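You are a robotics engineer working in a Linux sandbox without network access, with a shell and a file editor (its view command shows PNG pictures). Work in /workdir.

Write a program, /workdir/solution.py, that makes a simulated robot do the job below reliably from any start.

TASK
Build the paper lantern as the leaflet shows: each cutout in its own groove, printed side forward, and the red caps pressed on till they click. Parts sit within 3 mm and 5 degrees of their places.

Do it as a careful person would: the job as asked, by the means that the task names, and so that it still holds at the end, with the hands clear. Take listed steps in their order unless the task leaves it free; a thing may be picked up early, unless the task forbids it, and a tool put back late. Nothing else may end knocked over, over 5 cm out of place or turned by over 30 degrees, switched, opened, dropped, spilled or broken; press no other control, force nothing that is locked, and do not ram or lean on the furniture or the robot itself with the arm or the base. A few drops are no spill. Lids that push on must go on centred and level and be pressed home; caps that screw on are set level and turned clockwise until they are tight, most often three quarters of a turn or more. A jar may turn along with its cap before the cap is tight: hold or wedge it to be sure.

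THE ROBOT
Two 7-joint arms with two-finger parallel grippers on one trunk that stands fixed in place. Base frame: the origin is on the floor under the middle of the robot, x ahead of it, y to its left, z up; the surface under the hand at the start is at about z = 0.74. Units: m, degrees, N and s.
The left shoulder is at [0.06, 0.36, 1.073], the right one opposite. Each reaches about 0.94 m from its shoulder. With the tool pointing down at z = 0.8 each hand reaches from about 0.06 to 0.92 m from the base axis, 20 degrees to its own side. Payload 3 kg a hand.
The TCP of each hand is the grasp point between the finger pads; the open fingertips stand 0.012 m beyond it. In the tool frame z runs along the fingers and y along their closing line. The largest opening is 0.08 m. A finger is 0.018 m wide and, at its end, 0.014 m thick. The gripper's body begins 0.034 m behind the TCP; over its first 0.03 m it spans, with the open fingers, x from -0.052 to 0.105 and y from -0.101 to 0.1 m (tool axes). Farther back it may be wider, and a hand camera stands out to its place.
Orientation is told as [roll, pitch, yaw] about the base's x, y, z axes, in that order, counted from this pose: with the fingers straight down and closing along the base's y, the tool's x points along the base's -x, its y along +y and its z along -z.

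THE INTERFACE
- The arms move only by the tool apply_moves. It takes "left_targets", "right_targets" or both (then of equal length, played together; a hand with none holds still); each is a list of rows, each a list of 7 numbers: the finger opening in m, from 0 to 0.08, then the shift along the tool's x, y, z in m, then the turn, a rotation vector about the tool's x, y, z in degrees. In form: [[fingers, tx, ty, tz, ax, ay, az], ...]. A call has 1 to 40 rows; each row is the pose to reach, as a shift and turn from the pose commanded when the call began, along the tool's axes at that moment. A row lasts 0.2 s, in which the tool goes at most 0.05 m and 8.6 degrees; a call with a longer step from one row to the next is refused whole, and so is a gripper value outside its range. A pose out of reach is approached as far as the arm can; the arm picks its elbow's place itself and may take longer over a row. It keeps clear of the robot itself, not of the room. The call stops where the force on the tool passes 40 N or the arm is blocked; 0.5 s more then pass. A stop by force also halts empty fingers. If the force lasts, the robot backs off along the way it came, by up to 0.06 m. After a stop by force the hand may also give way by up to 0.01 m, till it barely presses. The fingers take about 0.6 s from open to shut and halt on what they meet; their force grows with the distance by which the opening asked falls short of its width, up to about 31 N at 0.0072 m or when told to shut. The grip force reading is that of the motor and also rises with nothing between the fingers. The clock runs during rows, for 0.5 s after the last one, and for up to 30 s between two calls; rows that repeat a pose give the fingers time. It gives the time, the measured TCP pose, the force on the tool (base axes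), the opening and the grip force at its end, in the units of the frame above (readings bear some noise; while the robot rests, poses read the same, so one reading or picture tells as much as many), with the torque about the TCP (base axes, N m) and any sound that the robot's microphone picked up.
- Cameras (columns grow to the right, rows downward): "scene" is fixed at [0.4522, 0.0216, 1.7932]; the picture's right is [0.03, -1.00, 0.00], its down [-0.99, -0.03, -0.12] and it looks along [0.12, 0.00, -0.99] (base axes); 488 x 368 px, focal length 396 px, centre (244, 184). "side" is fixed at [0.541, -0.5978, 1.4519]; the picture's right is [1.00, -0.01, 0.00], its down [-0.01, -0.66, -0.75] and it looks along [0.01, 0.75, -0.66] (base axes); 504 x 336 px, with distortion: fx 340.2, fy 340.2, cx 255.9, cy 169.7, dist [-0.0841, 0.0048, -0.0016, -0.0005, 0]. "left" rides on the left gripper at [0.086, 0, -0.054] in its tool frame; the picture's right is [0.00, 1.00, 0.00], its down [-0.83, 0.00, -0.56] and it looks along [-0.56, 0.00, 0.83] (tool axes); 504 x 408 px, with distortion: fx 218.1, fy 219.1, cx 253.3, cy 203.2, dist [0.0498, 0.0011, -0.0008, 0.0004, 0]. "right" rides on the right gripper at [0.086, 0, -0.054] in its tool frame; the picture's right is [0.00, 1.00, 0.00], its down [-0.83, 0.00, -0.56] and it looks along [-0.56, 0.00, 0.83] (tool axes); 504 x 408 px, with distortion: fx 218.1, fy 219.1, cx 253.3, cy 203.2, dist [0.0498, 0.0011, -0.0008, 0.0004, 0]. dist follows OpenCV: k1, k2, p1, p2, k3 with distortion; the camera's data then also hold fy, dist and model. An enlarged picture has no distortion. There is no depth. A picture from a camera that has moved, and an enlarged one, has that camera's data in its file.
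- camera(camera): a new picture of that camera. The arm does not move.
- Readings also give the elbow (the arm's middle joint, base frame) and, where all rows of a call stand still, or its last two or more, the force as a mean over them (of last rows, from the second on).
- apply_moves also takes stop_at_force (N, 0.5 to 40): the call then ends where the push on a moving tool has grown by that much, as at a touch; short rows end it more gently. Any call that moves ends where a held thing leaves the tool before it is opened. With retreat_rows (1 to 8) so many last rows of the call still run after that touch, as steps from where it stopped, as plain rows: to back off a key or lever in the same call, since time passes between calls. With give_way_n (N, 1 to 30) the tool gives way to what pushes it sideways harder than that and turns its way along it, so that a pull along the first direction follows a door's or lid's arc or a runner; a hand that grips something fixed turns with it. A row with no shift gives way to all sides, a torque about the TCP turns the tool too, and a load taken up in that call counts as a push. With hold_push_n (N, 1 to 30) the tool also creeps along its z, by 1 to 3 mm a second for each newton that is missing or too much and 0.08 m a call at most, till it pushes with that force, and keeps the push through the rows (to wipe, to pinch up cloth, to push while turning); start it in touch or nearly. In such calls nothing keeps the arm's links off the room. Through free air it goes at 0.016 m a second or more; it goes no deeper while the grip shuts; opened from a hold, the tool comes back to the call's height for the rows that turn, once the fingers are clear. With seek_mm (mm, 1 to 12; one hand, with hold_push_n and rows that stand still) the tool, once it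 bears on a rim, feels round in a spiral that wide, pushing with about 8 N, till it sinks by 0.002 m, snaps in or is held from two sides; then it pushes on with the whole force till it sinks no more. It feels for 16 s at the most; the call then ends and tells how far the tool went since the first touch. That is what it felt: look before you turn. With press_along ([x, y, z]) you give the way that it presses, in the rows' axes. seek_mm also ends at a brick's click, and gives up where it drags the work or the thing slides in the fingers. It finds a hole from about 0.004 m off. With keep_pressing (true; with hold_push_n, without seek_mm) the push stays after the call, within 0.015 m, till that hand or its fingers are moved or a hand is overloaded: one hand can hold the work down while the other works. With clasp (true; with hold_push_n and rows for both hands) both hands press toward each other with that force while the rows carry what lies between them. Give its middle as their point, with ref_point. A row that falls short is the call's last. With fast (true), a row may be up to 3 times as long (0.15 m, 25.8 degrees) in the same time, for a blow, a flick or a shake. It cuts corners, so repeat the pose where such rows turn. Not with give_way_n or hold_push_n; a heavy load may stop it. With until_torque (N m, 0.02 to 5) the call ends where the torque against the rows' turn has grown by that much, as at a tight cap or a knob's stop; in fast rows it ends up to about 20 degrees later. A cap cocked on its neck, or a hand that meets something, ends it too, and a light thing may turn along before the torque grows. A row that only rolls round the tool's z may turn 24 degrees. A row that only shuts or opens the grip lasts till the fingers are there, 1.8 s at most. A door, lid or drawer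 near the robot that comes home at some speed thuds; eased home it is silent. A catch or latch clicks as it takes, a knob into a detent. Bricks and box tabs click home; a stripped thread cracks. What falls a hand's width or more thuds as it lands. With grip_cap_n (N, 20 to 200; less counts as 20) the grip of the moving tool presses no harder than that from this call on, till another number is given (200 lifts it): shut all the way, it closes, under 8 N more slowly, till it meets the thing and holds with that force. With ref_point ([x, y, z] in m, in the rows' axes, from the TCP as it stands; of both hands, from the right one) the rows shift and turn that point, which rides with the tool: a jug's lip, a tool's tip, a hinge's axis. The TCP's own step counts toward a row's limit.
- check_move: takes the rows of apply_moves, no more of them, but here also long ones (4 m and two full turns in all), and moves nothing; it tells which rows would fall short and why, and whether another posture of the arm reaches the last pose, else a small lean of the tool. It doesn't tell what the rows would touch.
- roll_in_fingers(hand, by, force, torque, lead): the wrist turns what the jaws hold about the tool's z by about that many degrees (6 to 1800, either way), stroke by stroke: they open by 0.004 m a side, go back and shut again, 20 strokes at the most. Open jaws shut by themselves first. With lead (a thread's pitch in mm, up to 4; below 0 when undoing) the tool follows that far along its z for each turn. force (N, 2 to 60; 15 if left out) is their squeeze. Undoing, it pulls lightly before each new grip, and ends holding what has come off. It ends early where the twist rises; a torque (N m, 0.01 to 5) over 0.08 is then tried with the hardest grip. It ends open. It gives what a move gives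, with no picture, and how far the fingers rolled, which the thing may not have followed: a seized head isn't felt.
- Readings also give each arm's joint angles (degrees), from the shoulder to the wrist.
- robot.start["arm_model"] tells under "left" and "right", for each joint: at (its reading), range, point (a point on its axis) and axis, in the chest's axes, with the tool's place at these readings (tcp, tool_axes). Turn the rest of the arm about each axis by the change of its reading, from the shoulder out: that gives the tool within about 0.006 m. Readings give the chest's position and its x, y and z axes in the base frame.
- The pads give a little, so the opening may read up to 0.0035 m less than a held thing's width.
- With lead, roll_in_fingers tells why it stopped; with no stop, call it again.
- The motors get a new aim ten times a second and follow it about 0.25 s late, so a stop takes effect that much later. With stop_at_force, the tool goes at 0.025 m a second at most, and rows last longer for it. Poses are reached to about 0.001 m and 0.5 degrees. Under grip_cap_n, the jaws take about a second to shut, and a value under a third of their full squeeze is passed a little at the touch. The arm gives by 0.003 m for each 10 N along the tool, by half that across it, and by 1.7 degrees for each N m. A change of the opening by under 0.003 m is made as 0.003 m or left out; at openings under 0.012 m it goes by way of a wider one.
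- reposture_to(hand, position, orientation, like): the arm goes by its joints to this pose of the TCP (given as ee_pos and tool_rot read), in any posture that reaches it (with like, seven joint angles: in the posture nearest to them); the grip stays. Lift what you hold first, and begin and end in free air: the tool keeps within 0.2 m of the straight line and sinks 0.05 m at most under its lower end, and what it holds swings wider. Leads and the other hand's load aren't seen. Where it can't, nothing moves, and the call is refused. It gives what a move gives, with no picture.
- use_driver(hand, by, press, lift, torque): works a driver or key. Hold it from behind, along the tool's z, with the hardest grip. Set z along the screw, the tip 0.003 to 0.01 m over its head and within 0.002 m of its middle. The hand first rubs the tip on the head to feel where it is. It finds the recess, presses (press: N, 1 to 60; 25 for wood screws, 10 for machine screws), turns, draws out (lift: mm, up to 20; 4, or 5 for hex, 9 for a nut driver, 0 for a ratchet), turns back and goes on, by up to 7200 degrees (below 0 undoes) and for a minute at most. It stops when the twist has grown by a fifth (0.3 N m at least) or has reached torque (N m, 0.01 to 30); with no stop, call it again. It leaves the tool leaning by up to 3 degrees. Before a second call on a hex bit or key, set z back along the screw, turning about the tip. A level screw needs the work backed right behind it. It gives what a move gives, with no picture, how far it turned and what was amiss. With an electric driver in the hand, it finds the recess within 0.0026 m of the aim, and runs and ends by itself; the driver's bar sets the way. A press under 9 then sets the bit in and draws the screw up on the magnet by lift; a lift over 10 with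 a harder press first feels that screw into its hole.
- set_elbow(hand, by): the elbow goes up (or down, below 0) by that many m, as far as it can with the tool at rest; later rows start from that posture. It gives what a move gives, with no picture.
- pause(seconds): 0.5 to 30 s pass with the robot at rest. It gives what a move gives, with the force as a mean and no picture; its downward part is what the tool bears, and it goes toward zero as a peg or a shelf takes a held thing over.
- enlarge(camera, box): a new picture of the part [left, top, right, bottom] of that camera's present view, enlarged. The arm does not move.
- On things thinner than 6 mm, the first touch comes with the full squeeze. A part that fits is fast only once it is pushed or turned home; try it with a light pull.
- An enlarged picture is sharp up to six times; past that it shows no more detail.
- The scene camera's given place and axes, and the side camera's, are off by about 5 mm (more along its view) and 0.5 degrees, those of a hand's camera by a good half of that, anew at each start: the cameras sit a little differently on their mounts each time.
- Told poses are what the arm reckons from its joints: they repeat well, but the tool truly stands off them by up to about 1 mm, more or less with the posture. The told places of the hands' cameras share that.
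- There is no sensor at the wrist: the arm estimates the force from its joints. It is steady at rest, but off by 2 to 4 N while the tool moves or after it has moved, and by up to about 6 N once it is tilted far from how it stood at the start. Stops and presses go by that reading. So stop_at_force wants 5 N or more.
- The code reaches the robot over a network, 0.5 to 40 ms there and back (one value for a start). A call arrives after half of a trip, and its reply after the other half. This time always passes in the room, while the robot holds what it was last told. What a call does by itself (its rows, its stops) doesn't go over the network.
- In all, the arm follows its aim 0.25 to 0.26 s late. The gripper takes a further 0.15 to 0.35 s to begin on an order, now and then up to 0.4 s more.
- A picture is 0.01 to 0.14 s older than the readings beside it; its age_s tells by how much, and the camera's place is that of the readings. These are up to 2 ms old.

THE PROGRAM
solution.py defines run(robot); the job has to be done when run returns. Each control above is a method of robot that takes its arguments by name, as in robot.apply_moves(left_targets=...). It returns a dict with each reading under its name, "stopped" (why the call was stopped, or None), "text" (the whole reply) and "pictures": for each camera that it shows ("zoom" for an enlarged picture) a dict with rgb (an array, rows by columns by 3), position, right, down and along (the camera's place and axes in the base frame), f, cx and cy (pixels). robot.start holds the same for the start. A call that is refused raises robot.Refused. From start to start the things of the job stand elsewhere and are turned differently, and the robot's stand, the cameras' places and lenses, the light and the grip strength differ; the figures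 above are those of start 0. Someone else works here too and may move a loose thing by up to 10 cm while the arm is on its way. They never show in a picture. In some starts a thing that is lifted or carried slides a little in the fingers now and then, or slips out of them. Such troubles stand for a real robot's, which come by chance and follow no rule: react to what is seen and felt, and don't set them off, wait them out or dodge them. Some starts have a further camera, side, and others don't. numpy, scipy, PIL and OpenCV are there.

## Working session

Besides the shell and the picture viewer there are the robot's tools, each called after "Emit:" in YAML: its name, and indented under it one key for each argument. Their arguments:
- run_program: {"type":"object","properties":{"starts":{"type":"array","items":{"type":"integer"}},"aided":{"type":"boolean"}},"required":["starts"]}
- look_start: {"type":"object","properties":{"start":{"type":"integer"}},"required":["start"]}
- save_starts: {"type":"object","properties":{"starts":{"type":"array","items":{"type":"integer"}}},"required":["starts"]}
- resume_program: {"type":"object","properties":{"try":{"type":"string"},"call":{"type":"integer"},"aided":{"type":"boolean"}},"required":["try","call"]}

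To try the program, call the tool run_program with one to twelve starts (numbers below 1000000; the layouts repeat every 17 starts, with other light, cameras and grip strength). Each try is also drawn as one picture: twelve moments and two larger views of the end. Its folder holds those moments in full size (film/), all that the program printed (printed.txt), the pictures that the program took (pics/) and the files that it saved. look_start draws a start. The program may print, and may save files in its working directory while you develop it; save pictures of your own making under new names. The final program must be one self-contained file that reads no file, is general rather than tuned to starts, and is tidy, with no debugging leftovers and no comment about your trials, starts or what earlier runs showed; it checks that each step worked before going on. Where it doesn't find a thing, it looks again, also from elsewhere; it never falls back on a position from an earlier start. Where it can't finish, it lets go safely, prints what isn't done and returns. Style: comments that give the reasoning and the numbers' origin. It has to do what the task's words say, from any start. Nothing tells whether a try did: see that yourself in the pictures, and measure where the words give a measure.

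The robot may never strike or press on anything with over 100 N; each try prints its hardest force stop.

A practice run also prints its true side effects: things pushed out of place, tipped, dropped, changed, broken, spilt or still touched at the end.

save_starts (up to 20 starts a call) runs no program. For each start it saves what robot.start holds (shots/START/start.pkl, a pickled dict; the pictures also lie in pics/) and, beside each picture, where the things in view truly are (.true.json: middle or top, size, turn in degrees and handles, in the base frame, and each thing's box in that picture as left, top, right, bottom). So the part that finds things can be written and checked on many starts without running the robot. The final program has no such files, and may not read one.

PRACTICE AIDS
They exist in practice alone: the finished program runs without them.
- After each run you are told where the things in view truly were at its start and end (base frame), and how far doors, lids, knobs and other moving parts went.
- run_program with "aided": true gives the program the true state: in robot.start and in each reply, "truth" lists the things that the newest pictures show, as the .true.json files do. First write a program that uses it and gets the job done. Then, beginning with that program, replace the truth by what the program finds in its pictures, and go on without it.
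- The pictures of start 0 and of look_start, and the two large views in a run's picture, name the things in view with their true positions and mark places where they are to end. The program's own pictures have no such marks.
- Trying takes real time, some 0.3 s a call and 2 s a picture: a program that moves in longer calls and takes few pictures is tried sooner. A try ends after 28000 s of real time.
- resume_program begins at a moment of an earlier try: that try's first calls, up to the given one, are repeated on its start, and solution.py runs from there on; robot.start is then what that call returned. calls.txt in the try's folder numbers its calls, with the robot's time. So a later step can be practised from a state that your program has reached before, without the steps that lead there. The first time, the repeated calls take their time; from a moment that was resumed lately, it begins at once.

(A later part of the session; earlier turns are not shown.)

View /workdir/runs/045_start168/film.png

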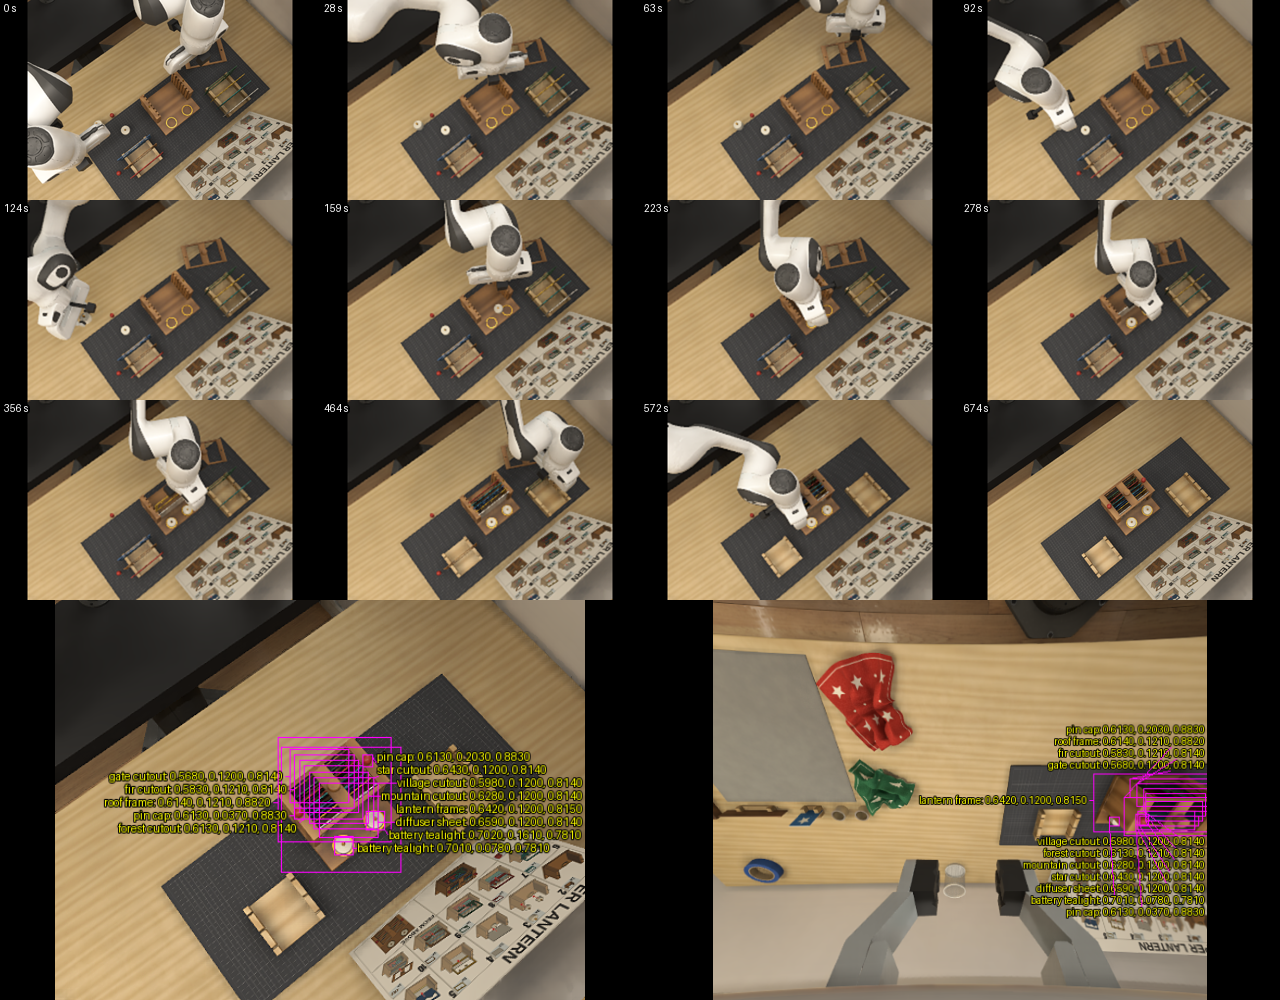

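```bash
cd /workdir; for r in 159 161 165; do grep "roof slipped" -B7 -A12 runs/045_start$r/log.txt | grep -v repos | cut -c1-175; echo; done; grep -l "roof slipped" runs/0[34]*/log.txt | wc -l
```

```text
346 638.2   fit [344, 346] roof 0.90/898 moved [0.0 -0.0 -0.0][0.0 0.0 0.0] at [557.8 314.7 744.8] 9.3 tilt 3.7
346 638.2 close_on 
347 639.2     apply l 1 [42.0 0.4 -0.7 13.7]  -> [554.7 311.8 792.6] F [-2.1 -0.3 -0.5] w 41.6 g 0 
348 641.1     apply l 3 [42.0 0.0 -0.1 24.9] {'stop_at_force': 8.0} -> [555.3 314.5 768.5] F [-1.5 -1.4 1.0] w 41.6 g 0 
349 642.9     apply l 1 [0.0 0.0 0.0 0.0]  -> [555.3 314.6 768.5] F [-1.3 -1.1 0.7] w 24.8 g 28 
350 644.5     apply l 7 [0.0 21.6 11.5 -170.7]  -> [556.1 314.3 899.3] F [-0.2 1.9 0.0] w 0.0 g 21 stopped in row 6 (left hand): the held thing left the tool
351 645.6     apply l 1 [36.8 0.0 0.0 0.0]  -> [556.1 314.2 899.5] F [0.2 1.5 -0.2] w 37.1 g 0 
351 645.6 TROUBLE the roof slipped out of the fingers
351 645.6 find_again roof 
352 646.6     apply l 2 [36.8 5.7 2.9 -44.8]  -> [556.1 314.4 945.1] F [0.0 0.0 -2.6] w 37.1 g 0 
353 649.2     apply l 10 [36.8 74.5 -62.9 -120.1]  -> [476.5 360.2 1068.8] F [0.4 -2.7 0.6] w 37.1 g 0 
355 650.8     apply l 5 [36.8 -5.5 32.0 -0.4]  -> [497.2 385.8 1069.0] F [-0.8 -2.2 -0.3] w 37.1 g 0 
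357 654.4     apply l 15 [36.8 -108.2 -91.1 -0.6]  -> [497.1 244.0 1069.2] F [-1.2 -0.8 -2.0] w 37.1 g 0 
358 654.4   fit [354, 356, 358] roof 0.39/980 moved [1.6 -4.6 -2.6][0.6 -4.4 0.3] at [560.2 310.5 743.8] 9.7 tilt 8.2
358 654.4   hunt [354, 356, 358] roof [562 301 735]173 [573 269 870]45 [709 307 785]141 cpu 4.2
359 661.9     apply l 13 [36.8 -75.8 41.5 123.7]  -> [513.8 328.9 945.3] F [0.0 -0.2 1.8] w 37.1 g 0 
361 663.5     apply l 5 [36.8 -3.9 18.9 -0.2]  -> [526.8 343.1 945.9] F [-2.6 -0.9 -1.1] w 37.1 g 0 
363 667.2     apply l 15 [36.8 -63.9 -54.6 0.3]  -> [525.5 259.6 945.0] F [1.2 0.3 -1.7] w 37.1 g 0 
364 667.2   hunt [360, 362, 364] roof [562 301 735]173 [409 273 704]162 [704 323 810]141 cpu 5.1
364 667.2   fit [360, 362, 364] roof 0.83/1173 moved [-1.1 -1.6 -2.2][-1.8 2.9 -0.4] at [561.0 300.1 752.2] -169.6 tilt 176.2

258 397.5   fit [256, 258] roof 0.91/893 moved [0.0 -0.0 -0.0][-0.1 -0.0 0.0] at [508.3 362.7 745.6] 165.0 tilt 3.4
258 397.5 close_on 
259 398.7     apply l 1 [42.0 0.6 -0.8 13.9]  -> [506.8 366.3 793.3] F [0.7 -0.3 1.5] w 42.6 g 0 
260 400.6     apply l 3 [42.0 -0.0 -0.0 25.1] {'stop_at_force': 8.0} -> [507.2 362.8 768.6] F [-0.7 -0.9 0.3] w 42.6 g 0 
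261 402.2     apply l 1 [0.0 0.0 0.0 0.0]  -> [507.2 362.8 768.6] F [-0.9 -0.7 0.1] w 24.5 g 33 
262 404.1     apply l 7 [0.0 21.1 -9.3 -169.8]  -> [506.5 362.7 923.1] F [-1.9 -1.8 0.7] w 0.0 g 19 stopped in row 7 (left hand): the held thing left the tool
263 405.2     apply l 1 [36.5 0.0 0.0 0.0]  -> [506.3 362.7 923.3] F [-2.0 -1.4 2.1] w 35.9 g 0 
263 405.2 TROUBLE the roof slipped out of the fingers
263 405.2 find_again roof 
264 406.2     apply l 2 [36.5 5.5 -2.6 -44.7]  -> [506.1 362.3 968.0] F [-0.5 -1.3 1.1] w 35.9 g 0 
265 410.1     apply l 17 [36.5 -11.5 82.7 -107.9]  -> [426.3 408.9 1069.4] F [-2.5 1.7 1.4] w 35.9 g 0 
267 411.8     apply l 5 [36.5 -6.4 31.9 0.2]  -> [448.3 434.0 1069.2] F [0.8 -0.1 0.6] w 35.9 g 0 
269 415.4     apply l 15 [36.5 -108.8 -90.8 -0.1]  -> [448.4 291.5 1069.2] F [-0.9 -0.8 2.6] w 35.9 g 0 
270 415.4   fit [266, 268, 270] roof 0.36/990 moved [2.2 1.0 0.3][-0.4 0.4 0.7] at [505.8 362.3 746.8] 165.6 tilt 3.8
270 415.4   hunt [266, 268, 270] roof [512 388 735]173 [394 418 683]129 [666 343 774]160 cpu 4.6
271 423.5     apply l 13 [36.5 -105.5 66.0 105.1]  -> [465.5 415.7 963.9] F [-0.4 -0.3 0.6] w 35.9 g 0 
273 425.2     apply l 5 [36.5 -3.2 18.7 -0.4]  -> [478.2 429.6 964.5] F [-2.0 0.1 2.5] w 35.9 g 0 
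275 428.8     apply l 15 [36.5 -64.5 -53.9 0.0]  -> [478.4 345.6 964.6] F [-0.6 0.4 1.5] w 35.9 g 0 
276 428.8   hunt [272, 274, 276] roof [511 388 735]174 [359 431 719]161 [651 352 811]140 cpu 4.9
276 428.8   fit [272, 274, 276] roof 0.48/1186 moved [-1.5 -0.6 -2.3][1.6 1.5 -0.3] at [510.1 386.6 752.4] 164.9 tilt 175.6

276 419.2   fit [274, 276] roof 0.95/787 moved [-0.0 0.0 -0.0][-0.0 -0.0 0.0] at [551.5 434.7 745.8] 75.5 tilt 0.2
276 419.2 close_on 
277 420.4     apply l 1 [42.0 -0.1 0.4 12.8]  -> [552.4 434.9 794.3] F [-2.2 1.2 0.1] w 41.6 g 0 
278 422.3     apply l 3 [42.0 0.1 -0.1 25.1] {'stop_at_force': 8.0} -> [552.5 434.8 768.9] F [-2.5 0.7 -0.6] w 41.6 g 0 
279 423.9     apply l 1 [0.0 0.0 0.0 0.0]  -> [552.5 434.9 769.0] F [-2.4 0.7 -0.6] w 24.8 g 22 
280 425.3     apply l 7 [0.0 0.5 -0.7 -164.8]  -> [552.4 434.5 866.6] F [-0.9 0.8 -0.9] w 0.0 g 16 stopped in row 5 (left hand): the held thing left the tool
281 426.6     apply l 1 [36.8 0.0 0.0 0.0]  -> [552.3 434.5 866.6] F [-0.7 0.5 -0.7] w 37.0 g 0 
281 426.6 TROUBLE the roof slipped out of the fingers
281 426.6 find_again roof 
282 427.8     apply l 3 [36.8 0.2 -0.3 -57.6]  -> [552.0 434.1 924.1] F [-1.4 0.4 -1.1] w 37.0 g 0 
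283 429.7     apply l 7 [36.8 89.4 24.3 -145.2]  -> [472.2 480.0 1069.7] F [-0.8 0.5 -1.3] w 37.0 g 0 
285 431.3     apply l 5 [36.8 -5.1 31.9 -0.0]  -> [493.6 505.6 1069.8] F [-2.0 0.8 -2.6] w 37.0 g 0 
287 435.0     apply l 15 [36.8 -108.4 -91.5 0.9]  -> [492.3 363.7 1069.1] F [-0.6 0.7 -0.2] w 37.0 g 0 
288 435.0   fit [284, 286, 288] roof 0.91/887 moved [2.5 2.0 -1.6][0.4 -0.2 -0.2] at [550.1 437.5 746.2] 75.3 tilt 0.6
289 438.4     apply l 13 [36.8 -84.7 57.1 97.3]  -> [503.8 465.1 971.6] F [-0.6 -0.2 0.7] w 37.0 g 0 
291 440.0     apply l 5 [36.8 -3.1 18.3 -0.2]  -> [516.1 479.8 971.9] F [-0.9 -0.6 -0.5] w 37.0 g 0 
293 443.6     apply l 15 [36.8 -64.3 -54.3 0.2]  -> [515.4 395.6 972.4] F [-0.9 2.4 -1.0] w 37.0 g 0 
294 443.6   hunt [290, 292, 294] roof [550 438 737]173 [591 596 760]166 [515 291 704]158 cpu 5.3
294 443.6   fit [290, 292, 294] roof 0.54/1101 moved [1.5 2.0 -0.9][1.3 -1.0 0.1] at [546.2 438.1 752.1] -104.6 tilt 171.5
294 443.6   fit [290, 292, 294] roof 0.94/994 moved [1.5 -2.4 -1.7][-7.9 -0.8 0.1] at [550.4 437.0 753.5] -104.7 tilt 179.3

12
```

```bash
cd /workdir; for f in runs/0{33,34,40,43,44,45}_*/log.txt; do s=$(grep -o "TROUBLE the [a-z]* slipped" $f | awk '{print $3}' | tr '\n' ' '); [ -n "$s" ] && echo "${f:5:13} $s g=$(grep -o 'w 2[45]\.[0-9] g [0-9]*' $f | head -1)"; done; ls -d runs/0{33,34,40,43,44,45}_* | wc -l; grep -c "" /dev/null; grep -h "roof slipped" -B4 runs/0{33,34,40,43}_*/log.txt | grep "left the tool" | cut -c1-170
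```

```text
034_start112/ tealight  g=
034_start117/ tealight village cap  g=w 24.8 g 28
034_start118/ tealight  g=w 24.8 g 37
040_start124/ forest  g=w 24.8 g 28
040_start126/ fir  g=w 24.7 g 32
040_start127/ cap  g=w 24.8 g 30
040_start128/ tealight star  g=w 24.8 g 24
040_start130/ mountain  g=w 24.7 g 36
040_start131/ village  g=w 24.7 g 35
040_start134/ gate  g=
043_start140/ tealight forest gate  g=w 24.7 g 33
043_start141/ tealight  g=w 24.7 g 31
043_start142/ tealight mountain  g=w 25.6 g 0
044_start151/ diffuser  g=w 24.7 g 36
044_start153/ diffuser  g=w 24.6 g 27
044_start158/ diffuser star  g=w 24.6 g 36
045_start159/ tealight roof  g=w 24.8 g 28
045_start161/ roof  g=w 24.5 g 33
045_start165/ roof  g=w 24.8 g 22
045_start168/ tealight star  g=w 24.7 g 36
68
0
```

Emit:
run_program:
  starts: [171,172,173,174,175,176,177,178,179,180,181,182]

```text
start 171: the program ran to its end; ended at 474 s after 318 calls; force stops 0; side effects: none; picture: runs/046_start171/film.png
truly, at the start (base frame, m): lantern frame middle [0.595, 0.012, 0.815], turned -17.0 degrees; gate cutout middle [0.73, -0.201, 0.806], turned -90.0 degrees; fir cutout middle [0.691, 0.239, 0.806], turned -90.0 degrees; village cutout middle [0.77, -0.201, 0.806], turned -90.0 degrees; forest cutout middle [0.771, 0.239, 0.806], turned -90.0 degrees; mountain cutout middle [0.69, -0.201, 0.806], turned -90.0 degrees; star cutout middle [0.733, 0.239, 0.806], turned -90.0 degrees; diffuser sheet middle [0.811, 0.239, 0.806], turned -90.0 degrees; roof frame middle [0.543, 0.32, 0.763], turned -88.0 degrees; battery tealight middle [0.532, -0.236, 0.767], turned -143.0 degrees; battery tealight middle [0.527, -0.322, 0.767], turned 3.0 degrees; pin cap middle [0.6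, -0.265, 0.758], turned -164.0 degrees; pin cap middle [0.648, -0.261, 0.758], turned -103.0 degrees; card stand middle [0.73, -0.201, 0.764], turned -90.0 degrees; project board middle [0.686, 0.019, 0.744], turned -90.0 degrees; card stand middle [0.751, 0.239, 0.764], turned -90.0 degrees
truly, at the end (base frame, m): lantern frame middle [0.595, 0.012, 0.815], turned -17.0 degrees; gate cutout middle [0.574, -0.059, 0.814], turned -17.0 degrees; fir cutout middle [0.578, -0.045, 0.814], turned -17.0 degrees; village cutout middle [0.581, -0.03, 0.814], turned -17.0 degrees; forest cutout middle [0.586, -0.016, 0.814], turned -17.0 degrees; mountain cutout middle [0.592, -0.002, 0.814], turned -17.0 degrees; star cutout middle [0.596, 0.012, 0.814], turned -17.0 degrees; diffuser sheet middle [0.6, 0.027, 0.814], turned -17.0 degrees; roof frame middle [0.586, -0.016, 0.882], turned 163.0 degrees; battery tealight middle [0.654, 0.056, 0.781], turned -100.0 degrees; battery tealight middle [0.573, 0.081, 0.781], turned 56.0 degrees; pin cap middle [0.507, 0.008, 0.883], turned -130.0 degrees; pin cap middle [0.666, -0.04, 0.883], turned -60.0 degrees
The lantern is built.

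start 172: the program ran to its end; ended at 529 s after 338 calls; force stops 0; side effects: none; picture: runs/046_start172/film.png
truly, at the start (base frame, m): lantern frame middle [0.543, 0.064, 0.815], turned 92.0 degrees; gate cutout middle [0.735, -0.2, 0.806], turned -90.0 degrees; fir cutout middle [0.695, 0.24, 0.806], turned -90.0 degrees; village cutout middle [0.775, -0.2, 0.806], turned -90.0 degrees; forest cutout middle [0.775, 0.24, 0.806], turned -90.0 degrees; mountain cutout middle [0.695, -0.2, 0.806], turned -90.0 degrees; star cutout middle [0.737, 0.24, 0.806], turned -90.0 degrees; diffuser sheet middle [0.815, 0.24, 0.806], turned -90.0 degrees; roof frame middle [0.532, 0.287, 0.763], turned -3.0 degrees; battery tealight middle [0.41, -0.123, 0.759], turned -51.0 degrees; battery tealight middle [0.395, -0.23, 0.759], turned 116.0 degrees; pin cap middle [0.578, -0.151, 0.758], turned 81.0 degrees; pin cap middle [0.659, -0.327, 0.758], turned -2.0 degrees; card stand middle [0.755, 0.24, 0.764], turned -90.0 degrees; project board middle [0.69, 0.02, 0.744], turned -90.0 degrees; leaflet middle [0.966, 0.011, 0.873], turned -89.0 degrees
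truly, at the end (base frame, m): lantern frame middle [0.543, 0.064, 0.815], turned 92.0 degrees; gate cutout middle [0.617, 0.066, 0.814], turned 92.0 degrees; fir cutout middle [0.602, 0.066, 0.814], turned 92.0 degrees; village cutout middle [0.587, 0.066, 0.814], turned 92.0 degrees; forest cutout middle [0.572, 0.065, 0.814], turned 92.0 degrees; mountain cutout middle [0.557, 0.065, 0.814], turned 92.0 degrees; star cutout middle [0.542, 0.064, 0.814], turned 92.0 degrees; diffuser sheet middle [0.527, 0.063, 0.814], turned 92.0 degrees; roof frame middle [0.572, 0.065, 0.882], turned 92.0 degrees; battery tealight middle [0.482, 0.103, 0.781], turned -20.0 degrees; battery tealight middle [0.485, 0.021, 0.781], turned -173.0 degrees; pin cap middle [0.569, 0.148, 0.883], turned 72.0 degrees; pin cap middle [0.575, -0.018, 0.883], turned 29.0 degrees
The lantern is built.

start 173: the program ran to its end; ended at 483 s after 320 calls; force stops 0; side effects: none; picture: runs/046_start173/film.png
truly, at the start (base frame, m): lantern frame middle [0.594, 0.042, 0.815], turned -90.0 degrees; gate cutout middle [0.735, -0.2, 0.806], turned -90.0 degrees; fir cutout middle [0.695, 0.24, 0.806], turned -90.0 degrees; village cutout middle [0.775, -0.2, 0.806], turned -90.0 degrees; forest cutout middle [0.775, 0.24, 0.806], turned -90.0 degrees; mountain cutout middle [0.695, -0.2, 0.806], turned -90.0 degrees; star cutout middle [0.737, 0.24, 0.806], turned -90.0 degrees; diffuser sheet middle [0.815, 0.24, 0.806], turned -90.0 degrees; roof frame middle [0.537, 0.258, 0.763], turned 62.0 degrees; battery tealight middle [0.558, -0.145, 0.767], turned -134.0 degrees; battery tealight middle [0.539, -0.208, 0.767], turned 62.0 degrees; pin cap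 middle [0.61, -0.213, 0.758], turned 1.0 degrees; pin cap middle [0.653, -0.292, 0.758], turned -139.0 degrees; card stand middle [0.755, 0.24, 0.764], turned -90.0 degrees; project board middle [0.69, 0.02, 0.744], turned -90.0 degrees; card stand middle [0.735, -0.2, 0.764], turned -90.0 degrees
truly, at the end (base frame, m): lantern frame middle [0.594, 0.042, 0.815], turned -90.0 degrees; gate cutout middle [0.52, 0.041, 0.814], turned -90.0 degrees; fir cutout middle [0.535, 0.042, 0.814], turned -89.0 degrees; village cutout middle [0.55, 0.041, 0.814], turned -90.0 degrees; forest cutout middle [0.565, 0.042, 0.814], turned -89.0 degrees; mountain cutout middle [0.58, 0.042, 0.814], turned -89.0 degrees; star cutout middle [0.595, 0.043, 0.814], turned -89.0 degrees; diffuser sheet middle [0.611, 0.043, 0.814], turned -90.0 degrees; roof frame middle [0.565, 0.042, 0.882], turned -90.0 degrees; battery tealight middle [0.653, 0.001, 0.781], turned -134.0 degrees; battery tealight middle [0.653, 0.084, 0.781], turned 82.0 degrees; pin cap middle [0.566, -0.041, 0.883], turned 19.0 degrees; pin cap middle [0.565, 0.125, 0.883], turned -101.0 degrees
The lantern is built.

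start 174: the program ran to its end; ended at 515 s after 336 calls; force stops 0; side effects: none; picture: runs/046_start174/film.png
truly, at the start (base frame, m): lantern frame middle [0.677, 0.064, 0.815], turned -112.0 degrees; gate cutout middle [0.785, -0.15, 0.806], turned -90.0 degrees; fir cutout middle [0.745, 0.29, 0.806], turned -90.0 degrees; village cutout middle [0.825, -0.15, 0.806], turned -90.0 degrees; forest cutout middle [0.825, 0.29, 0.806], turned -90.0 degrees; mountain cutout middle [0.745, -0.15, 0.806], turned -90.0 degrees; star cutout middle [0.787, 0.29, 0.806], turned -90.0 degrees; diffuser sheet middle [0.865, 0.29, 0.806], turned -90.0 degrees; roof frame middle [0.606, 0.298, 0.763], turned -99.0 degrees; battery tealight middle [0.567, -0.146, 0.764], turned -126.0 degrees; battery tealight middle [0.649, -0.259, 0.767], turned 94.0 degrees; pin cap middle [0.595, -0.096, 0.758], turned -115.0 degrees; pin cap middle [0.867, -0.229, 0.758], turned -80.0 degrees; card stand middle [0.785, -0.15, 0.764], turned -90.0 degrees
truly, at the end (base frame, m): lantern frame middle [0.677, 0.064, 0.815], turned -112.0 degrees; gate cutout middle [0.608, 0.092, 0.814], turned -112.0 degrees; fir cutout middle [0.623, 0.087, 0.814], turned -112.0 degrees; village cutout middle [0.636, 0.081, 0.814], turned -112.0 degrees; forest cutout middle [0.651, 0.075, 0.814], turned -112.0 degrees; mountain cutout middle [0.665, 0.069, 0.814], turned -112.0 degrees; star cutout middle [0.678, 0.064, 0.814], turned -112.0 degrees; diffuser sheet middle [0.692, 0.057, 0.814], turned -112.0 degrees; roof frame middle [0.651, 0.074, 0.882], turned -112.0 degrees; battery tealight middle [0.716, 0.003, 0.781], turned -17.0 degrees; battery tealight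 middle [0.748, 0.081, 0.781], turned 72.0 degrees; pin cap middle [0.619, -0.002, 0.883], turned -113.0 degrees; pin cap middle [0.681, 0.152, 0.883], turned -3.0 degrees; napkin middle [0.443, -0.669, 0.761], its own corners [[0.454, -0.624, 0.74], [0.497, -0.715, 0.747], [0.377, -0.782, 0.74], [0.33, -0.616, 0.74]], 35% lying open
The lantern is built.

start 175: the program ran to its end; ended at 515 s after 320 calls; force stops 0; side effects: none; picture: runs/046_start175/film.png
truly, at the start (base frame, m): lantern frame middle [0.593, 0.017, 0.815], turned 162.0 degrees; gate cutout middle [0.735, -0.2, 0.806], turned -90.0 degrees; fir cutout middle [0.695, 0.24, 0.806], turned -90.0 degrees; village cutout middle [0.775, -0.2, 0.806], turned -90.0 degrees; forest cutout middle [0.775, 0.24, 0.806], turned -90.0 degrees; mountain cutout middle [0.695, -0.2, 0.806], turned -90.0 degrees; star cutout middle [0.737, 0.24, 0.806], turned -90.0 degrees; diffuser sheet middle [0.815, 0.24, 0.806], turned -90.0 degrees; roof frame middle [0.509, 0.23, 0.762], turned -17.0 degrees; battery tealight middle [0.52, -0.26, 0.765], turned 8.0 degrees; battery tealight middle [0.532, -0.144, 0.767], turned 101.0 degrees; pin cap middle [0.531, -0.308, 0.758], turned -2.0 degrees; pin cap middle [0.653, -0.158, 0.758], turned -112.0 degrees; card stand middle [0.735, -0.2, 0.764], turned -90.0 degrees; project board middle [0.69, 0.02, 0.744], turned -90.0 degrees; card stand middle [0.755, 0.24, 0.764], turned -90.0 degrees
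truly, at the end (base frame, m): lantern frame middle [0.594, 0.018, 0.815], turned 162.0 degrees; gate cutout middle [0.616, 0.088, 0.814], turned 161.0 degrees; fir cutout middle [0.612, 0.074, 0.814], turned 162.0 degrees; village cutout middle [0.607, 0.059, 0.814], turned 161.0 degrees; forest cutout middle [0.603, 0.045, 0.814], turned 162.0 degrees; mountain cutout middle [0.598, 0.031, 0.814], turned 162.0 degrees; star cutout middle [0.593, 0.017, 0.814], turned 162.0 degrees; diffuser sheet middle [0.589, 0.002, 0.814], turned 162.0 degrees; roof frame middle [0.602, 0.046, 0.882], turned -18.0 degrees; battery tealight middle [0.614, -0.051, 0.781], turned -121.0 degrees; battery tealight middle [0.535, -0.026, 0.781], turned 93.0 degrees; pin cap middle [0.681, 0.019, 0.883], turned 27.0 degrees; pin cap middle [0.524, 0.071, 0.883], turned -11.0 degrees
The lantern is built.

start 176: the program ran to its end; ended at 507 s after 322 calls; force stops 0; side effects: none; picture: runs/046_start176/film.png
truly, at the start (base frame, m): lantern frame middle [0.6, 0.103, 0.815], turned 12.0 degrees; gate cutout middle [0.785, -0.15, 0.806], turned -90.0 degrees; fir cutout middle [0.745, 0.29, 0.806], turned -90.0 degrees; village cutout middle [0.825, -0.15, 0.806], turned -90.0 degrees; forest cutout middle [0.825, 0.29, 0.806], turned -90.0 degrees; mountain cutout middle [0.745, -0.15, 0.806], turned -90.0 degrees; star cutout middle [0.787, 0.29, 0.806], turned -90.0 degrees; diffuser sheet middle [0.865, 0.29, 0.806], turned -90.0 degrees; roof frame middle [0.556, 0.315, 0.761], turned 9.0 degrees; battery tealight middle [0.493, -0.074, 0.759], turned -54.0 degrees; battery tealight middle [0.47, -0.147, 0.759], turned -172.0 degrees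; pin cap middle [0.569, -0.068, 0.75], turned -47.0 degrees; pin cap middle [0.764, -0.273, 0.758], turned -31.0 degrees; card stand middle [0.785, -0.15, 0.764], turned -90.0 degrees
truly, at the end (base frame, m): lantern frame middle [0.6, 0.103, 0.815], turned 12.0 degrees; gate cutout middle [0.615, 0.031, 0.814], turned 12.0 degrees; fir cutout middle [0.612, 0.046, 0.814], turned 12.0 degrees; village cutout middle [0.609, 0.06, 0.814], turned 12.0 degrees; forest cutout middle [0.606, 0.075, 0.814], turned 12.0 degrees; mountain cutout middle [0.603, 0.089, 0.814], turned 12.0 degrees; star cutout middle [0.6, 0.105, 0.814], turned 12.0 degrees; diffuser sheet middle [0.597, 0.119, 0.814], turned 12.0 degrees; roof frame middle [0.605, 0.075, 0.882], turned 12.0 degrees; battery tealight middle [0.546, 0.153, 0.781], turned 7.0 degrees; battery tealight middle [0.629, 0.17, 0.781], turned -31.0 degrees; pin cap middle [0.524, 0.058, 0.883], turned -25.0 degrees; pin cap middle [0.687, 0.092, 0.883], turned 1.0 degrees; napkin middle [0.443, -0.669, 0.761], its own corners [[0.454, -0.624, 0.74], [0.497, -0.715, 0.747], [0.377, -0.782, 0.74], [0.33, -0.616, 0.74]], 35% lying open
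The lantern is built.

start 177: the program ran to its end; ended at 702 s after 398 calls; force stops 0; side effects: none; picture: runs/046_start177/film.png
truly, at the start (base frame, m): lantern frame middle [0.568, 0.041, 0.815], turned 13.0 degrees; gate cutout middle [0.735, -0.2, 0.806], turned -90.0 degrees; fir cutout middle [0.695, 0.24, 0.806], turned -90.0 degrees; village cutout middle [0.775, -0.2, 0.806], turned -90.0 degrees; forest cutout middle [0.775, 0.24, 0.806], turned -90.0 degrees; mountain cutout middle [0.695, -0.2, 0.806], turned -90.0 degrees; star cutout middle [0.737, 0.24, 0.806], turned -90.0 degrees; diffuser sheet middle [0.815, 0.24, 0.806], turned -90.0 degrees; roof frame middle [0.55, 0.32, 0.763], turned -34.0 degrees; battery tealight middle [0.596, -0.211, 0.767], turned 110.0 degrees; battery tealight middle [0.516, -0.196, 0.764], turned -102.0 degrees; pin cap middle [0.611, -0.317, 0.758], turned 144.0 degrees; pin cap middle [0.654, -0.26, 0.758], turned -129.0 degrees; card stand middle [0.735, -0.2, 0.764], turned -90.0 degrees; project board middle [0.69, 0.02, 0.744], turned -90.0 degrees; card stand middle [0.755, 0.24, 0.764], turned -90.0 degrees
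truly, at the end (base frame, m): lantern frame middle [0.568, 0.041, 0.815], turned 13.0 degrees; gate cutout middle [0.584, -0.031, 0.814], turned 13.0 degrees; fir cutout middle [0.58, -0.016, 0.814], turned 13.0 degrees; village cutout middle [0.578, -0.002, 0.814], turned 13.0 degrees; forest cutout middle [0.574, 0.013, 0.814], turned 13.0 degrees; mountain cutout middle [0.571, 0.027, 0.814], turned 13.0 degrees; star cutout middle [0.568, 0.042, 0.814], turned 13.0 degrees; diffuser sheet middle [0.564, 0.057, 0.814], turned 13.0 degrees; roof frame middle [0.573, 0.013, 0.882], turned 13.0 degrees; battery tealight middle [0.514, 0.09, 0.781], turned 162.0 degrees; battery tealight middle [0.595, 0.109, 0.781], turned -129.0 degrees; pin cap middle [0.655, 0.031, 0.883], turned 179.0 degrees; pin cap middle [0.493, -0.005, 0.883], turned -56.0 degrees
A setback: the tealight slipped out of the fingers.
A setback: the tealight slipped out of the fingers.
A setback: the tealight had to be set down to be taken anew.
The lantern is built.

start 178: the program ran to its end; ended at 794 s after 441 calls; force stops 0; side effects: none; picture: runs/046_start178/film.png
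truly, at the start (base frame, m): lantern frame middle [0.642, 0.12, 0.815], turned -90.0 degrees; gate cutout middle [0.735, -0.1, 0.806], turned -90.0 degrees; fir cutout middle [0.695, 0.34, 0.806], turned -90.0 degrees; village cutout middle [0.775, -0.1, 0.806], turned -90.0 degrees; forest cutout middle [0.775, 0.34, 0.806], turned -90.0 degrees; mountain cutout middle [0.695, -0.1, 0.806], turned -90.0 degrees; star cutout middle [0.737, 0.34, 0.806], turned -90.0 degrees; diffuser sheet middle [0.815, 0.34, 0.806], turned -90.0 degrees; roof frame middle [0.507, 0.363, 0.762], turned -15.0 degrees; battery tealight middle [0.59, -0.213, 0.767], turned 59.0 degrees; battery tealight middle [0.457, -0.003, 0.759], turned 157.0 degrees; pin cap middle [0.463, -0.063, 0.75], turned -67.0 degrees; pin cap middle [0.708, -0.227, 0.758], turned -160.0 degrees; project board middle [0.69, 0.12, 0.744], turned -90.0 degrees; card stand middle [0.755, 0.34, 0.764], turned -90.0 degrees; card stand middle [0.735, -0.1, 0.764], turned -90.0 degrees
truly, at the end (base frame, m): lantern frame middle [0.642, 0.12, 0.815], turned -90.0 degrees; gate cutout middle [0.568, 0.12, 0.814], turned -90.0 degrees; fir cutout middle [0.583, 0.121, 0.814], turned -90.0 degrees; village cutout middle [0.598, 0.12, 0.814], turned -90.0 degrees; forest cutout middle [0.613, 0.121, 0.814], turned -90.0 degrees; mountain cutout middle [0.628, 0.121, 0.814], turned -90.0 degrees; star cutout middle [0.644, 0.12, 0.814], turned -90.0 degrees; diffuser sheet middle [0.658, 0.12, 0.814], turned -90.0 degrees; roof frame middle [0.614, 0.12, 0.882], turned 90.0 degrees; battery tealight middle [0.701, 0.162, 0.781], turned 119.0 degrees; battery tealight middle [0.701, 0.077, 0.781], turned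 -172.0 degrees; pin cap middle [0.613, 0.203, 0.883], turned -37.0 degrees; pin cap middle [0.613, 0.037, 0.883], turned -139.0 degrees; napkin middle [0.393, -0.619, 0.761], its own corners [[0.404, -0.574, 0.74], [0.447, -0.665, 0.747], [0.327, -0.732, 0.74], [0.28, -0.566, 0.74]], 35% lying open
A setback: the tealight slipped out of the fingers.
A setback: the tealight had to be set down to be taken anew.
A setback: the roof isn't where it was.
A setback: the roof can't be made out in the fingers.
A setback: the roof had to be set down to be taken anew.
The lantern is built.

start 179: the program ran to its end; ended at 490 s after 319 calls; force stops 0; side effects: none; picture: runs/046_start179/film.png
truly, at the start (base frame, m): lantern frame middle [0.595, 0.12, 0.815], turned -19.0 degrees; gate cutout middle [0.735, -0.1, 0.806], turned -90.0 degrees; fir cutout middle [0.695, 0.34, 0.806], turned -90.0 degrees; village cutout middle [0.775, -0.1, 0.806], turned -90.0 degrees; forest cutout middle [0.775, 0.34, 0.806], turned -90.0 degrees; mountain cutout middle [0.695, -0.1, 0.806], turned -90.0 degrees; star cutout middle [0.737, 0.34, 0.806], turned -90.0 degrees; diffuser sheet middle [0.815, 0.34, 0.806], turned -90.0 degrees; roof frame middle [0.502, 0.377, 0.761], turned -75.0 degrees; battery tealight middle [0.573, -0.029, 0.767], turned 112.0 degrees; battery tealight middle [0.392, -0.001, 0.759], turned 44.0 degrees; pin cap middle [0.442, -0.101, 0.75], turned 163.0 degrees; pin cap middle [0.676, -0.2, 0.758], turned -173.0 degrees; card stand middle [0.735, -0.1, 0.764], turned -90.0 degrees; project board middle [0.69, 0.12, 0.744], turned -90.0 degrees; card stand middle [0.755, 0.34, 0.764], turned -90.0 degrees
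truly, at the end (base frame, m): lantern frame middle [0.595, 0.12, 0.815], turned -19.0 degrees; gate cutout middle [0.571, 0.05, 0.814], turned -19.0 degrees; fir cutout middle [0.576, 0.064, 0.814], turned -19.0 degrees; village cutout middle [0.579, 0.079, 0.814], turned -19.0 degrees; forest cutout middle [0.585, 0.093, 0.814], turned -19.0 degrees; mountain cutout middle [0.59, 0.107, 0.814], turned -19.0 degrees; star cutout middle [0.595, 0.121, 0.814], turned -19.0 degrees; diffuser sheet middle [0.6, 0.136, 0.814], turned -19.0 degrees; roof frame middle [0.585, 0.093, 0.882], turned 161.0 degrees; battery tealight middle [0.575, 0.19, 0.781], turned -177.0 degrees; battery tealight middle [0.654, 0.163, 0.781], turned -175.0 degrees; pin cap middle [0.507, 0.12, 0.883], turned -167.0 degrees; pin cap middle [0.664, 0.065, 0.883], turned -154.0 degrees
The lantern is built.

start 180: the program ran to its end; ended at 503 s after 324 calls; force stops 0; side effects: none; picture: runs/046_start180/film.png
truly, at the start (base frame, m): lantern frame middle [0.692, 0.12, 0.815], turned -90.0 degrees; gate cutout middle [0.785, -0.1, 0.806], turned -90.0 degrees; fir cutout middle [0.745, 0.34, 0.806], turned -90.0 degrees; village cutout middle [0.825, -0.1, 0.806], turned -90.0 degrees; forest cutout middle [0.825, 0.34, 0.806], turned -90.0 degrees; mountain cutout middle [0.745, -0.1, 0.806], turned -90.0 degrees; star cutout middle [0.787, 0.34, 0.806], turned -90.0 degrees; diffuser sheet middle [0.865, 0.34, 0.806], turned -90.0 degrees; roof frame middle [0.566, 0.349, 0.762], turned -154.0 degrees; battery tealight middle [0.472, -0.048, 0.759], turned -124.0 degrees; battery tealight middle [0.64, -0.069, 0.767], turned 146.0 degrees; pin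 cap middle [0.476, -0.182, 0.75], turned -9.0 degrees; pin cap middle [0.736, -0.268, 0.758], turned -101.0 degrees; card stand middle [0.785, -0.1, 0.764], turned -90.0 degrees; project board middle [0.74, 0.12, 0.744], turned -90.0 degrees; card stand middle [0.805, 0.34, 0.764], turned -90.0 degrees
truly, at the end (base frame, m): lantern frame middle [0.692, 0.12, 0.815], turned -90.0 degrees; gate cutout middle [0.618, 0.12, 0.814], turned -90.0 degrees; fir cutout middle [0.633, 0.12, 0.814], turned -90.0 degrees; village cutout middle [0.648, 0.12, 0.814], turned -90.0 degrees; forest cutout middle [0.663, 0.121, 0.814], turned -90.0 degrees; mountain cutout middle [0.677, 0.12, 0.814], turned -90.0 degrees; star cutout middle [0.693, 0.121, 0.814], turned -90.0 degrees; diffuser sheet middle [0.709, 0.12, 0.814], turned -90.0 degrees; roof frame middle [0.663, 0.12, 0.882], turned -90.0 degrees; battery tealight middle [0.751, 0.162, 0.781], turned -104.0 degrees; battery tealight middle [0.751, 0.077, 0.781], turned 16.0 degrees; pin cap middle [0.663, 0.203, 0.883], turned 31.0 degrees; pin cap middle [0.663, 0.037, 0.883], turned -71.0 degrees; napkin middle [0.443, -0.619, 0.761], its own corners [[0.454, -0.574, 0.74], [0.497, -0.665, 0.747], [0.377, -0.732, 0.74], [0.33, -0.566, 0.74]], 35% lying open
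The lantern is built.

start 181: the program ran to its end; ended at 578 s after 344 calls; force stops 0; side effects: none; picture: runs/046_start181/film.png
truly, at the start (base frame, m): lantern frame middle [0.545, 0.254, 0.815], turned 103.0 degrees; gate cutout middle [0.742, -0.05, 0.806], turned -90.0 degrees; fir cutout middle [0.703, 0.39, 0.806], turned -90.0 degrees; village cutout middle [0.782, -0.05, 0.806], turned -90.0 degrees; forest cutout middle [0.783, 0.39, 0.806], turned -90.0 degrees; mountain cutout middle [0.702, -0.05, 0.806], turned -90.0 degrees; star cutout middle [0.745, 0.39, 0.806], turned -90.0 degrees; diffuser sheet middle [0.823, 0.39, 0.806], turned -90.0 degrees; roof frame middle [0.56, 0.459, 0.763], turned 15.0 degrees; battery tealight middle [0.59, 0.052, 0.767], turned 167.0 degrees; battery tealight middle [0.561, -0.018, 0.767], turned 10.0 degrees; pin cap middle [0.561, -0.067, 0.758], turned 12.0 degrees; pin cap middle [0.746, -0.151, 0.758], turned 21.0 degrees; card stand middle [0.742, -0.05, 0.764], turned -90.0 degrees; card stand middle [0.763, 0.39, 0.764], turned -90.0 degrees; project board middle [0.697, 0.17, 0.744], turned -90.0 degrees
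truly, at the end (base frame, m): lantern frame middle [0.546, 0.255, 0.815], turned 103.0 degrees; gate cutout middle [0.618, 0.272, 0.814], turned 103.0 degrees; fir cutout middle [0.603, 0.269, 0.814], turned 103.0 degrees; village cutout middle [0.588, 0.265, 0.814], turned 103.0 degrees; forest cutout middle [0.574, 0.262, 0.814], turned 103.0 degrees; mountain cutout middle [0.559, 0.258, 0.814], turned 103.0 degrees; star cutout middle [0.544, 0.254, 0.814], turned 103.0 degrees; diffuser sheet middle [0.53, 0.251, 0.814], turned 103.0 degrees; roof frame middle [0.574, 0.261, 0.882], turned 104.0 degrees; battery tealight middle [0.478, 0.282, 0.781], turned -99.0 degrees; battery tealight middle [0.498, 0.201, 0.781], turned 33.0 degrees; pin cap middle [0.555, 0.342, 0.883], turned 45.0 degrees; pin cap middle [0.593, 0.18, 0.883], turned 108.0 degrees; napkin middle [0.393, -0.569, 0.761], its own corners [[0.404, -0.524, 0.74], [0.447, -0.615, 0.747], [0.327, -0.682, 0.74], [0.28, -0.516, 0.74]], 35% lying open
A setback: the cap isn't where it was.
The lantern is built.

start 182: the program ran to its end; ended at 511 s after 337 calls; force stops 0; side effects: none; picture: runs/046_start182/film.png
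truly, at the start (base frame, m): lantern frame middle [0.642, 0.17, 0.815], turned -90.0 degrees; gate cutout middle [0.735, -0.05, 0.806], turned -90.0 degrees; fir cutout middle [0.695, 0.39, 0.806], turned -90.0 degrees; village cutout middle [0.775, -0.05, 0.806], turned -90.0 degrees; forest cutout middle [0.775, 0.39, 0.806], turned -90.0 degrees; mountain cutout middle [0.695, -0.05, 0.806], turned -90.0 degrees; star cutout middle [0.737, 0.39, 0.806], turned -90.0 degrees; diffuser sheet middle [0.815, 0.39, 0.806], turned -90.0 degrees; roof frame middle [0.552, 0.435, 0.763], turned -105.0 degrees; battery tealight middle [0.62, -0.004, 0.767], turned -54.0 degrees; battery tealight middle [0.539, -0.052, 0.767], turned 58.0 degrees; pin cap middle [0.444, -0.027, 0.75], turned -49.0 degrees; pin cap middle [0.696, -0.189, 0.758], turned -145.0 degrees; card stand middle [0.755, 0.39, 0.764], turned -90.0 degrees; project board middle [0.69, 0.17, 0.744], turned -90.0 degrees; card stand middle [0.735, -0.05, 0.764], turned -90.0 degrees
truly, at the end (base frame, m): lantern frame middle [0.642, 0.17, 0.815], turned -90.0 degrees; gate cutout middle [0.569, 0.17, 0.814], turned -90.0 degrees; fir cutout middle [0.583, 0.17, 0.814], turned -90.0 degrees; village cutout middle [0.598, 0.17, 0.814], turned -90.0 degrees; forest cutout middle [0.613, 0.171, 0.814], turned -90.0 degrees; mountain cutout middle [0.628, 0.17, 0.814], turned -90.0 degrees; star cutout middle [0.643, 0.169, 0.814], turned -90.0 degrees; diffuser sheet middle [0.658, 0.17, 0.814], turned -90.0 degrees; roof frame middle [0.614, 0.17, 0.882], turned -90.0 degrees; battery tealight middle [0.702, 0.128, 0.781], turned 176.0 degrees; battery tealight middle [0.702, 0.212, 0.781],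 turned 63.0 degrees; pin cap middle [0.613, 0.253, 0.883], turned -19.0 degrees; pin cap middle [0.613, 0.087, 0.883], turned -125.0 degrees; napkin middle [0.393, -0.569, 0.761], its own corners [[0.403, -0.525, 0.74], [0.446, -0.615, 0.747], [0.327, -0.682, 0.74], [0.28, -0.516, 0.74]], 35% lying open
A setback: the tealight slipped out of the fingers.
The lantern is built.
```

```bash
cd /workdir; grep "roof can't be made" -B22 -A14 runs/046_start178/log.txt | grep -v repos | cut -c1-175; python dev/margins.py 45 | cut -c1-160 | grep "roof\|frame\|cap"
```

```text
339 617.5   fit [333, 337, 339] roof 0.84/1284 moved [-1.5 -0.9 -4.7][0.7 -1.2 -0.2] at [424.8 374.1 745.5] 169.7 tilt 179.8
339 617.5 plan roof right grasp [0.0 0.0 23.0] lean 16 width 26 odd False tool tilt 16 cpu 0.2
339 617.5 take 
340 626.1     apply l 2 [42.0 -0.0 0.0 -37.3]  -> [390.2 335.1 974.6] F [1.8 0.5 -1.2] w 42.1 g 0 
342 632.7     apply r 20 [42.0 -71.6 774.7 175.6]  -> [421.1 363.8 927.6] F [0.9 -1.4 1.0] w 42.3 g 0 
343 633.6     apply r 2 [42.0 0.0 -1.2 2.2]  -> [422.4 365.3 925.0] F [0.9 -2.0 0.5] w 42.3 g 0 
344 633.6   fit [344] roof 0.88/450 moved [-0.1 -0.8 -2.2][0.3 -0.1 0.1] at [424.8 374.3 737.9] 169.9 tilt 0.4
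345 639.7     apply r 6 [42.0 34.8 0.4 121.7] {'stop_at_force': 8.0} -> [422.4 365.8 798.3] F [1.6 -1.2 2.0] w 42.3 g 0 
346 639.7   fit [346] roof 0.75/390 moved [0.2 0.3 0.3][-0.0 0.2 -0.1] at [424.6 374.5 738.3] 169.8 tilt 0.3
346 639.7   fit [344, 346] roof 0.82/840 moved [-0.0 -0.0 -0.0][0.0 -0.0 0.0] at [424.7 374.5 738.3] 169.8 tilt 0.3
346 639.7 close_on 
347 640.7     apply r 1 [42.0 -0.1 0.2 12.3]  -> [423.2 369.4 787.4] F [1.0 -0.8 0.4] w 42.3 g 0 
348 642.6     apply r 3 [42.0 0.2 0.2 25.2] {'stop_at_force': 8.0} -> [423.7 375.7 762.7] F [1.6 -0.8 0.4] w 42.3 g 0 
349 644.3     apply r 1 [0.0 0.0 0.0 0.0]  -> [423.8 375.7 762.7] F [1.4 -1.0 0.7] w 24.6 g 39 
350 646.2     apply r 7 [0.0 -46.2 0.1 -165.8]  -> [424.3 374.7 934.4] F [1.2 -0.4 -0.2] w 24.6 g 39 
350 646.2 set_in right 
351 649.9     apply r 16 [0.0 209.7 -230.2 -58.7]  -> [613.1 121.2 933.3] F [0.4 1.4 -0.5] w 24.6 g 39 
351 649.9       off seat [-1.3 0.4 44.6][0.1 0.3 0.2]
353 649.9   fit [352, 353] frame 0.87/456 moved [-0.5 -0.1 0.3][0.1 0.1 0.1] at [613.8 118.6 747.7] -89.8 tilt 0.1
353 649.9   fit [353] roof 0.50/315 moved [0.0 0.5 0.0][0.4 0.2 0.4] at [0.0 0.5 3.3] 0.4 tilt 179.6
353 649.9   fit [353] roof 0.46/314 moved [0.5 -0.0 0.0][-0.1 0.1 0.2] at [-3.0 0.4 4.8] 0.7 tilt 177.6
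353 649.9 TROUBLE the roof can't be made out in the fingers
353 649.9 standing_place False cpu 0.1
353 649.9 set_down right 
354 654.4     apply r 16 [0.0 179.7 256.2 -51.7]  -> [424.3 375.2 934.8] F [2.8 -1.6 -1.0] w 24.6 g 39 
355 661.0     apply r 4 [0.0 40.4 -0.0 146.8] {'stop_at_force': 8.0} -> [423.8 375.4 782.9] F [0.4 -0.5 0.0] w 24.6 g 39 
356 662.9     apply r 5 [0.0 5.9 -0.1 22.6] {'stop_at_force': 8.0} -> [424.0 377.2 764.6] F [1.3 -1.4 1.6] w 24.6 g 39 stopped in row 5 (right hand): touch
357 663.8     apply r 1 [37.6 0.0 0.0 0.0]  -> [423.8 376.1 764.7] F [1.9 -0.8 1.0] w 37.5 g 0 
358 665.1     apply r 4 [37.6 0.0 0.0 -40.0]  -> [421.7 365.1 802.9] F [1.5 -0.7 -0.7] w 37.5 g 0 
358 665.1 TROUBLE the roof had to be set down to be taken anew
358 665.1 find_again roof 
359 667.1     apply r 7 [37.6 -46.5 0.3 -165.7]  -> [421.5 365.2 975.0] F [1.5 -1.5 0.5] w 37.5 g 0 
361 672.5     apply l 7 [42.0 4.6 13.6 182.8]  -> [345.4 423.0 1070.4] F [3.0 3.0 -1.6] w 42.1 g 0 
363 674.2     apply l 5 [42.0 -5.6 32.4 0.3]  -> [365.9 448.7 1069.9] F [-0.6 2.9 -2.1] w 42.1 g 0 
365 677.8     apply l 15 [42.0 -108.8 -90.8 0.3]  -> [366.0 307.0 1070.0] F [0.2 1.0 -2.5] w 42.1 g 0 
('examine', 'cap', 1) 48 p5 0.98 med 1.00 minseen 32 0.95(045:167@49) 0.96(046:182@49) 0.98(045:162@46) 0.98 1.00 1.00 1.00 1.00 1.00
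('examine', 'cap', 2) 96 p5 0.92 med 1.00 minseen 66 0.87(046:173@56) 0.88(045:159@53) 0.91(046:181@55) 0.91 0.92 0.92 0.93 0.94 0.94
('examine', 'roof', 1) 24 p5 0.89 med 0.93 minseen 339 0.89(045:162@33) 0.89(045:167@36) 0.91(046:179@33) 0.91 0.91 0.91 0.92 0.92 0.92
('examine', 'roof', 2) 48 p5 0.76 med 0.86 minseen 722 0.74(045:166@39) 0.75(046:175@37) 0.76(045:167@38) 0.77 0.77 0.77 0.78 0.78 0.78
('seated', 'cap', 1) 48 p5 1.00 med 1.00 minseen 34 0.98(046:180@301) 0.98(046:182@336) 1.00(045:164@319) 1.00 1.00 1.00 1.00 1.00 1.00
('seated', 'frame', 2) 287 p5 0.80 med 0.92 minseen 456 0.75(046:180@301) 0.75(046:177@375) 0.78(045:170@292) 0.78 0.79 0.79 0.79 0.80 0.80
('seated', 'roof', 1) 24 p5 0.83 med 0.87 minseen 442 0.79(045:166@279) 0.83(045:170@271) 0.83(046:180@278) 0.84 0.85 0.85 0.86 0.86 0.86
('set_in', 'cap', 1) 96 p5 0.93 med 1.00 minseen 26 0.86(045:168@386) 0.87(045:159@419) 0.89(046:171@288) 0.93 0.93 0.93 0.93 0.94 0.94
('set_in', 'frame', 2) 588 p5 0.77 med 0.92 minseen 209 0.66(045:168@389) 0.70(046:174@302) 0.71(046:172@329) 0.73 0.73 0.73 0.73 0.73 0.73
('set_in', 'roof', 1) 50 p5 0.75 med 0.82 minseen 314 0.46(046:178@353) 0.50(046:178@353) 0.75(046:171@266) 0.76 0.77 0.77 0.77 0.78 0.79
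('survey', 'frame', 1) 168 p5 0.89 med 0.94 minseen 551 0.87(046:175@18) 0.88(045:169@27) 0.88(045:169@27) 0.88 0.88 0.89 0.89 0.89 0.89
('take', 'cap', 1) 100 p5 0.99 med 1.00 minseen 32 0.16(045:168@359) 0.30(046:181@307) 0.90(045:167@314) 0.98 0.98 0.99 1.00 1.00 1.00
('take', 'cap', 2) 48 p5 0.99 med 1.00 minseen 84 0.97(045:167@316) 0.99(045:168@379) 0.99(045:163@287) 0.99 0.99 1.00 1.00 1.00 1.00
('take', 'roof', 1) 58 p5 0.82 med 0.91 minseen 318 0.33(046:178@322) 0.75(046:178@346) 0.81(046:176@260) 0.82 0.84 0.84 0.85 0.85 0.86
('take', 'roof', 2) 28 p5 0.86 med 0.91 minseen 754 0.82(046:178@346) 0.85(046:180@261) 0.87(045:163@265) 0.88 0.89 0.89 0.89 0.89 0.89
```

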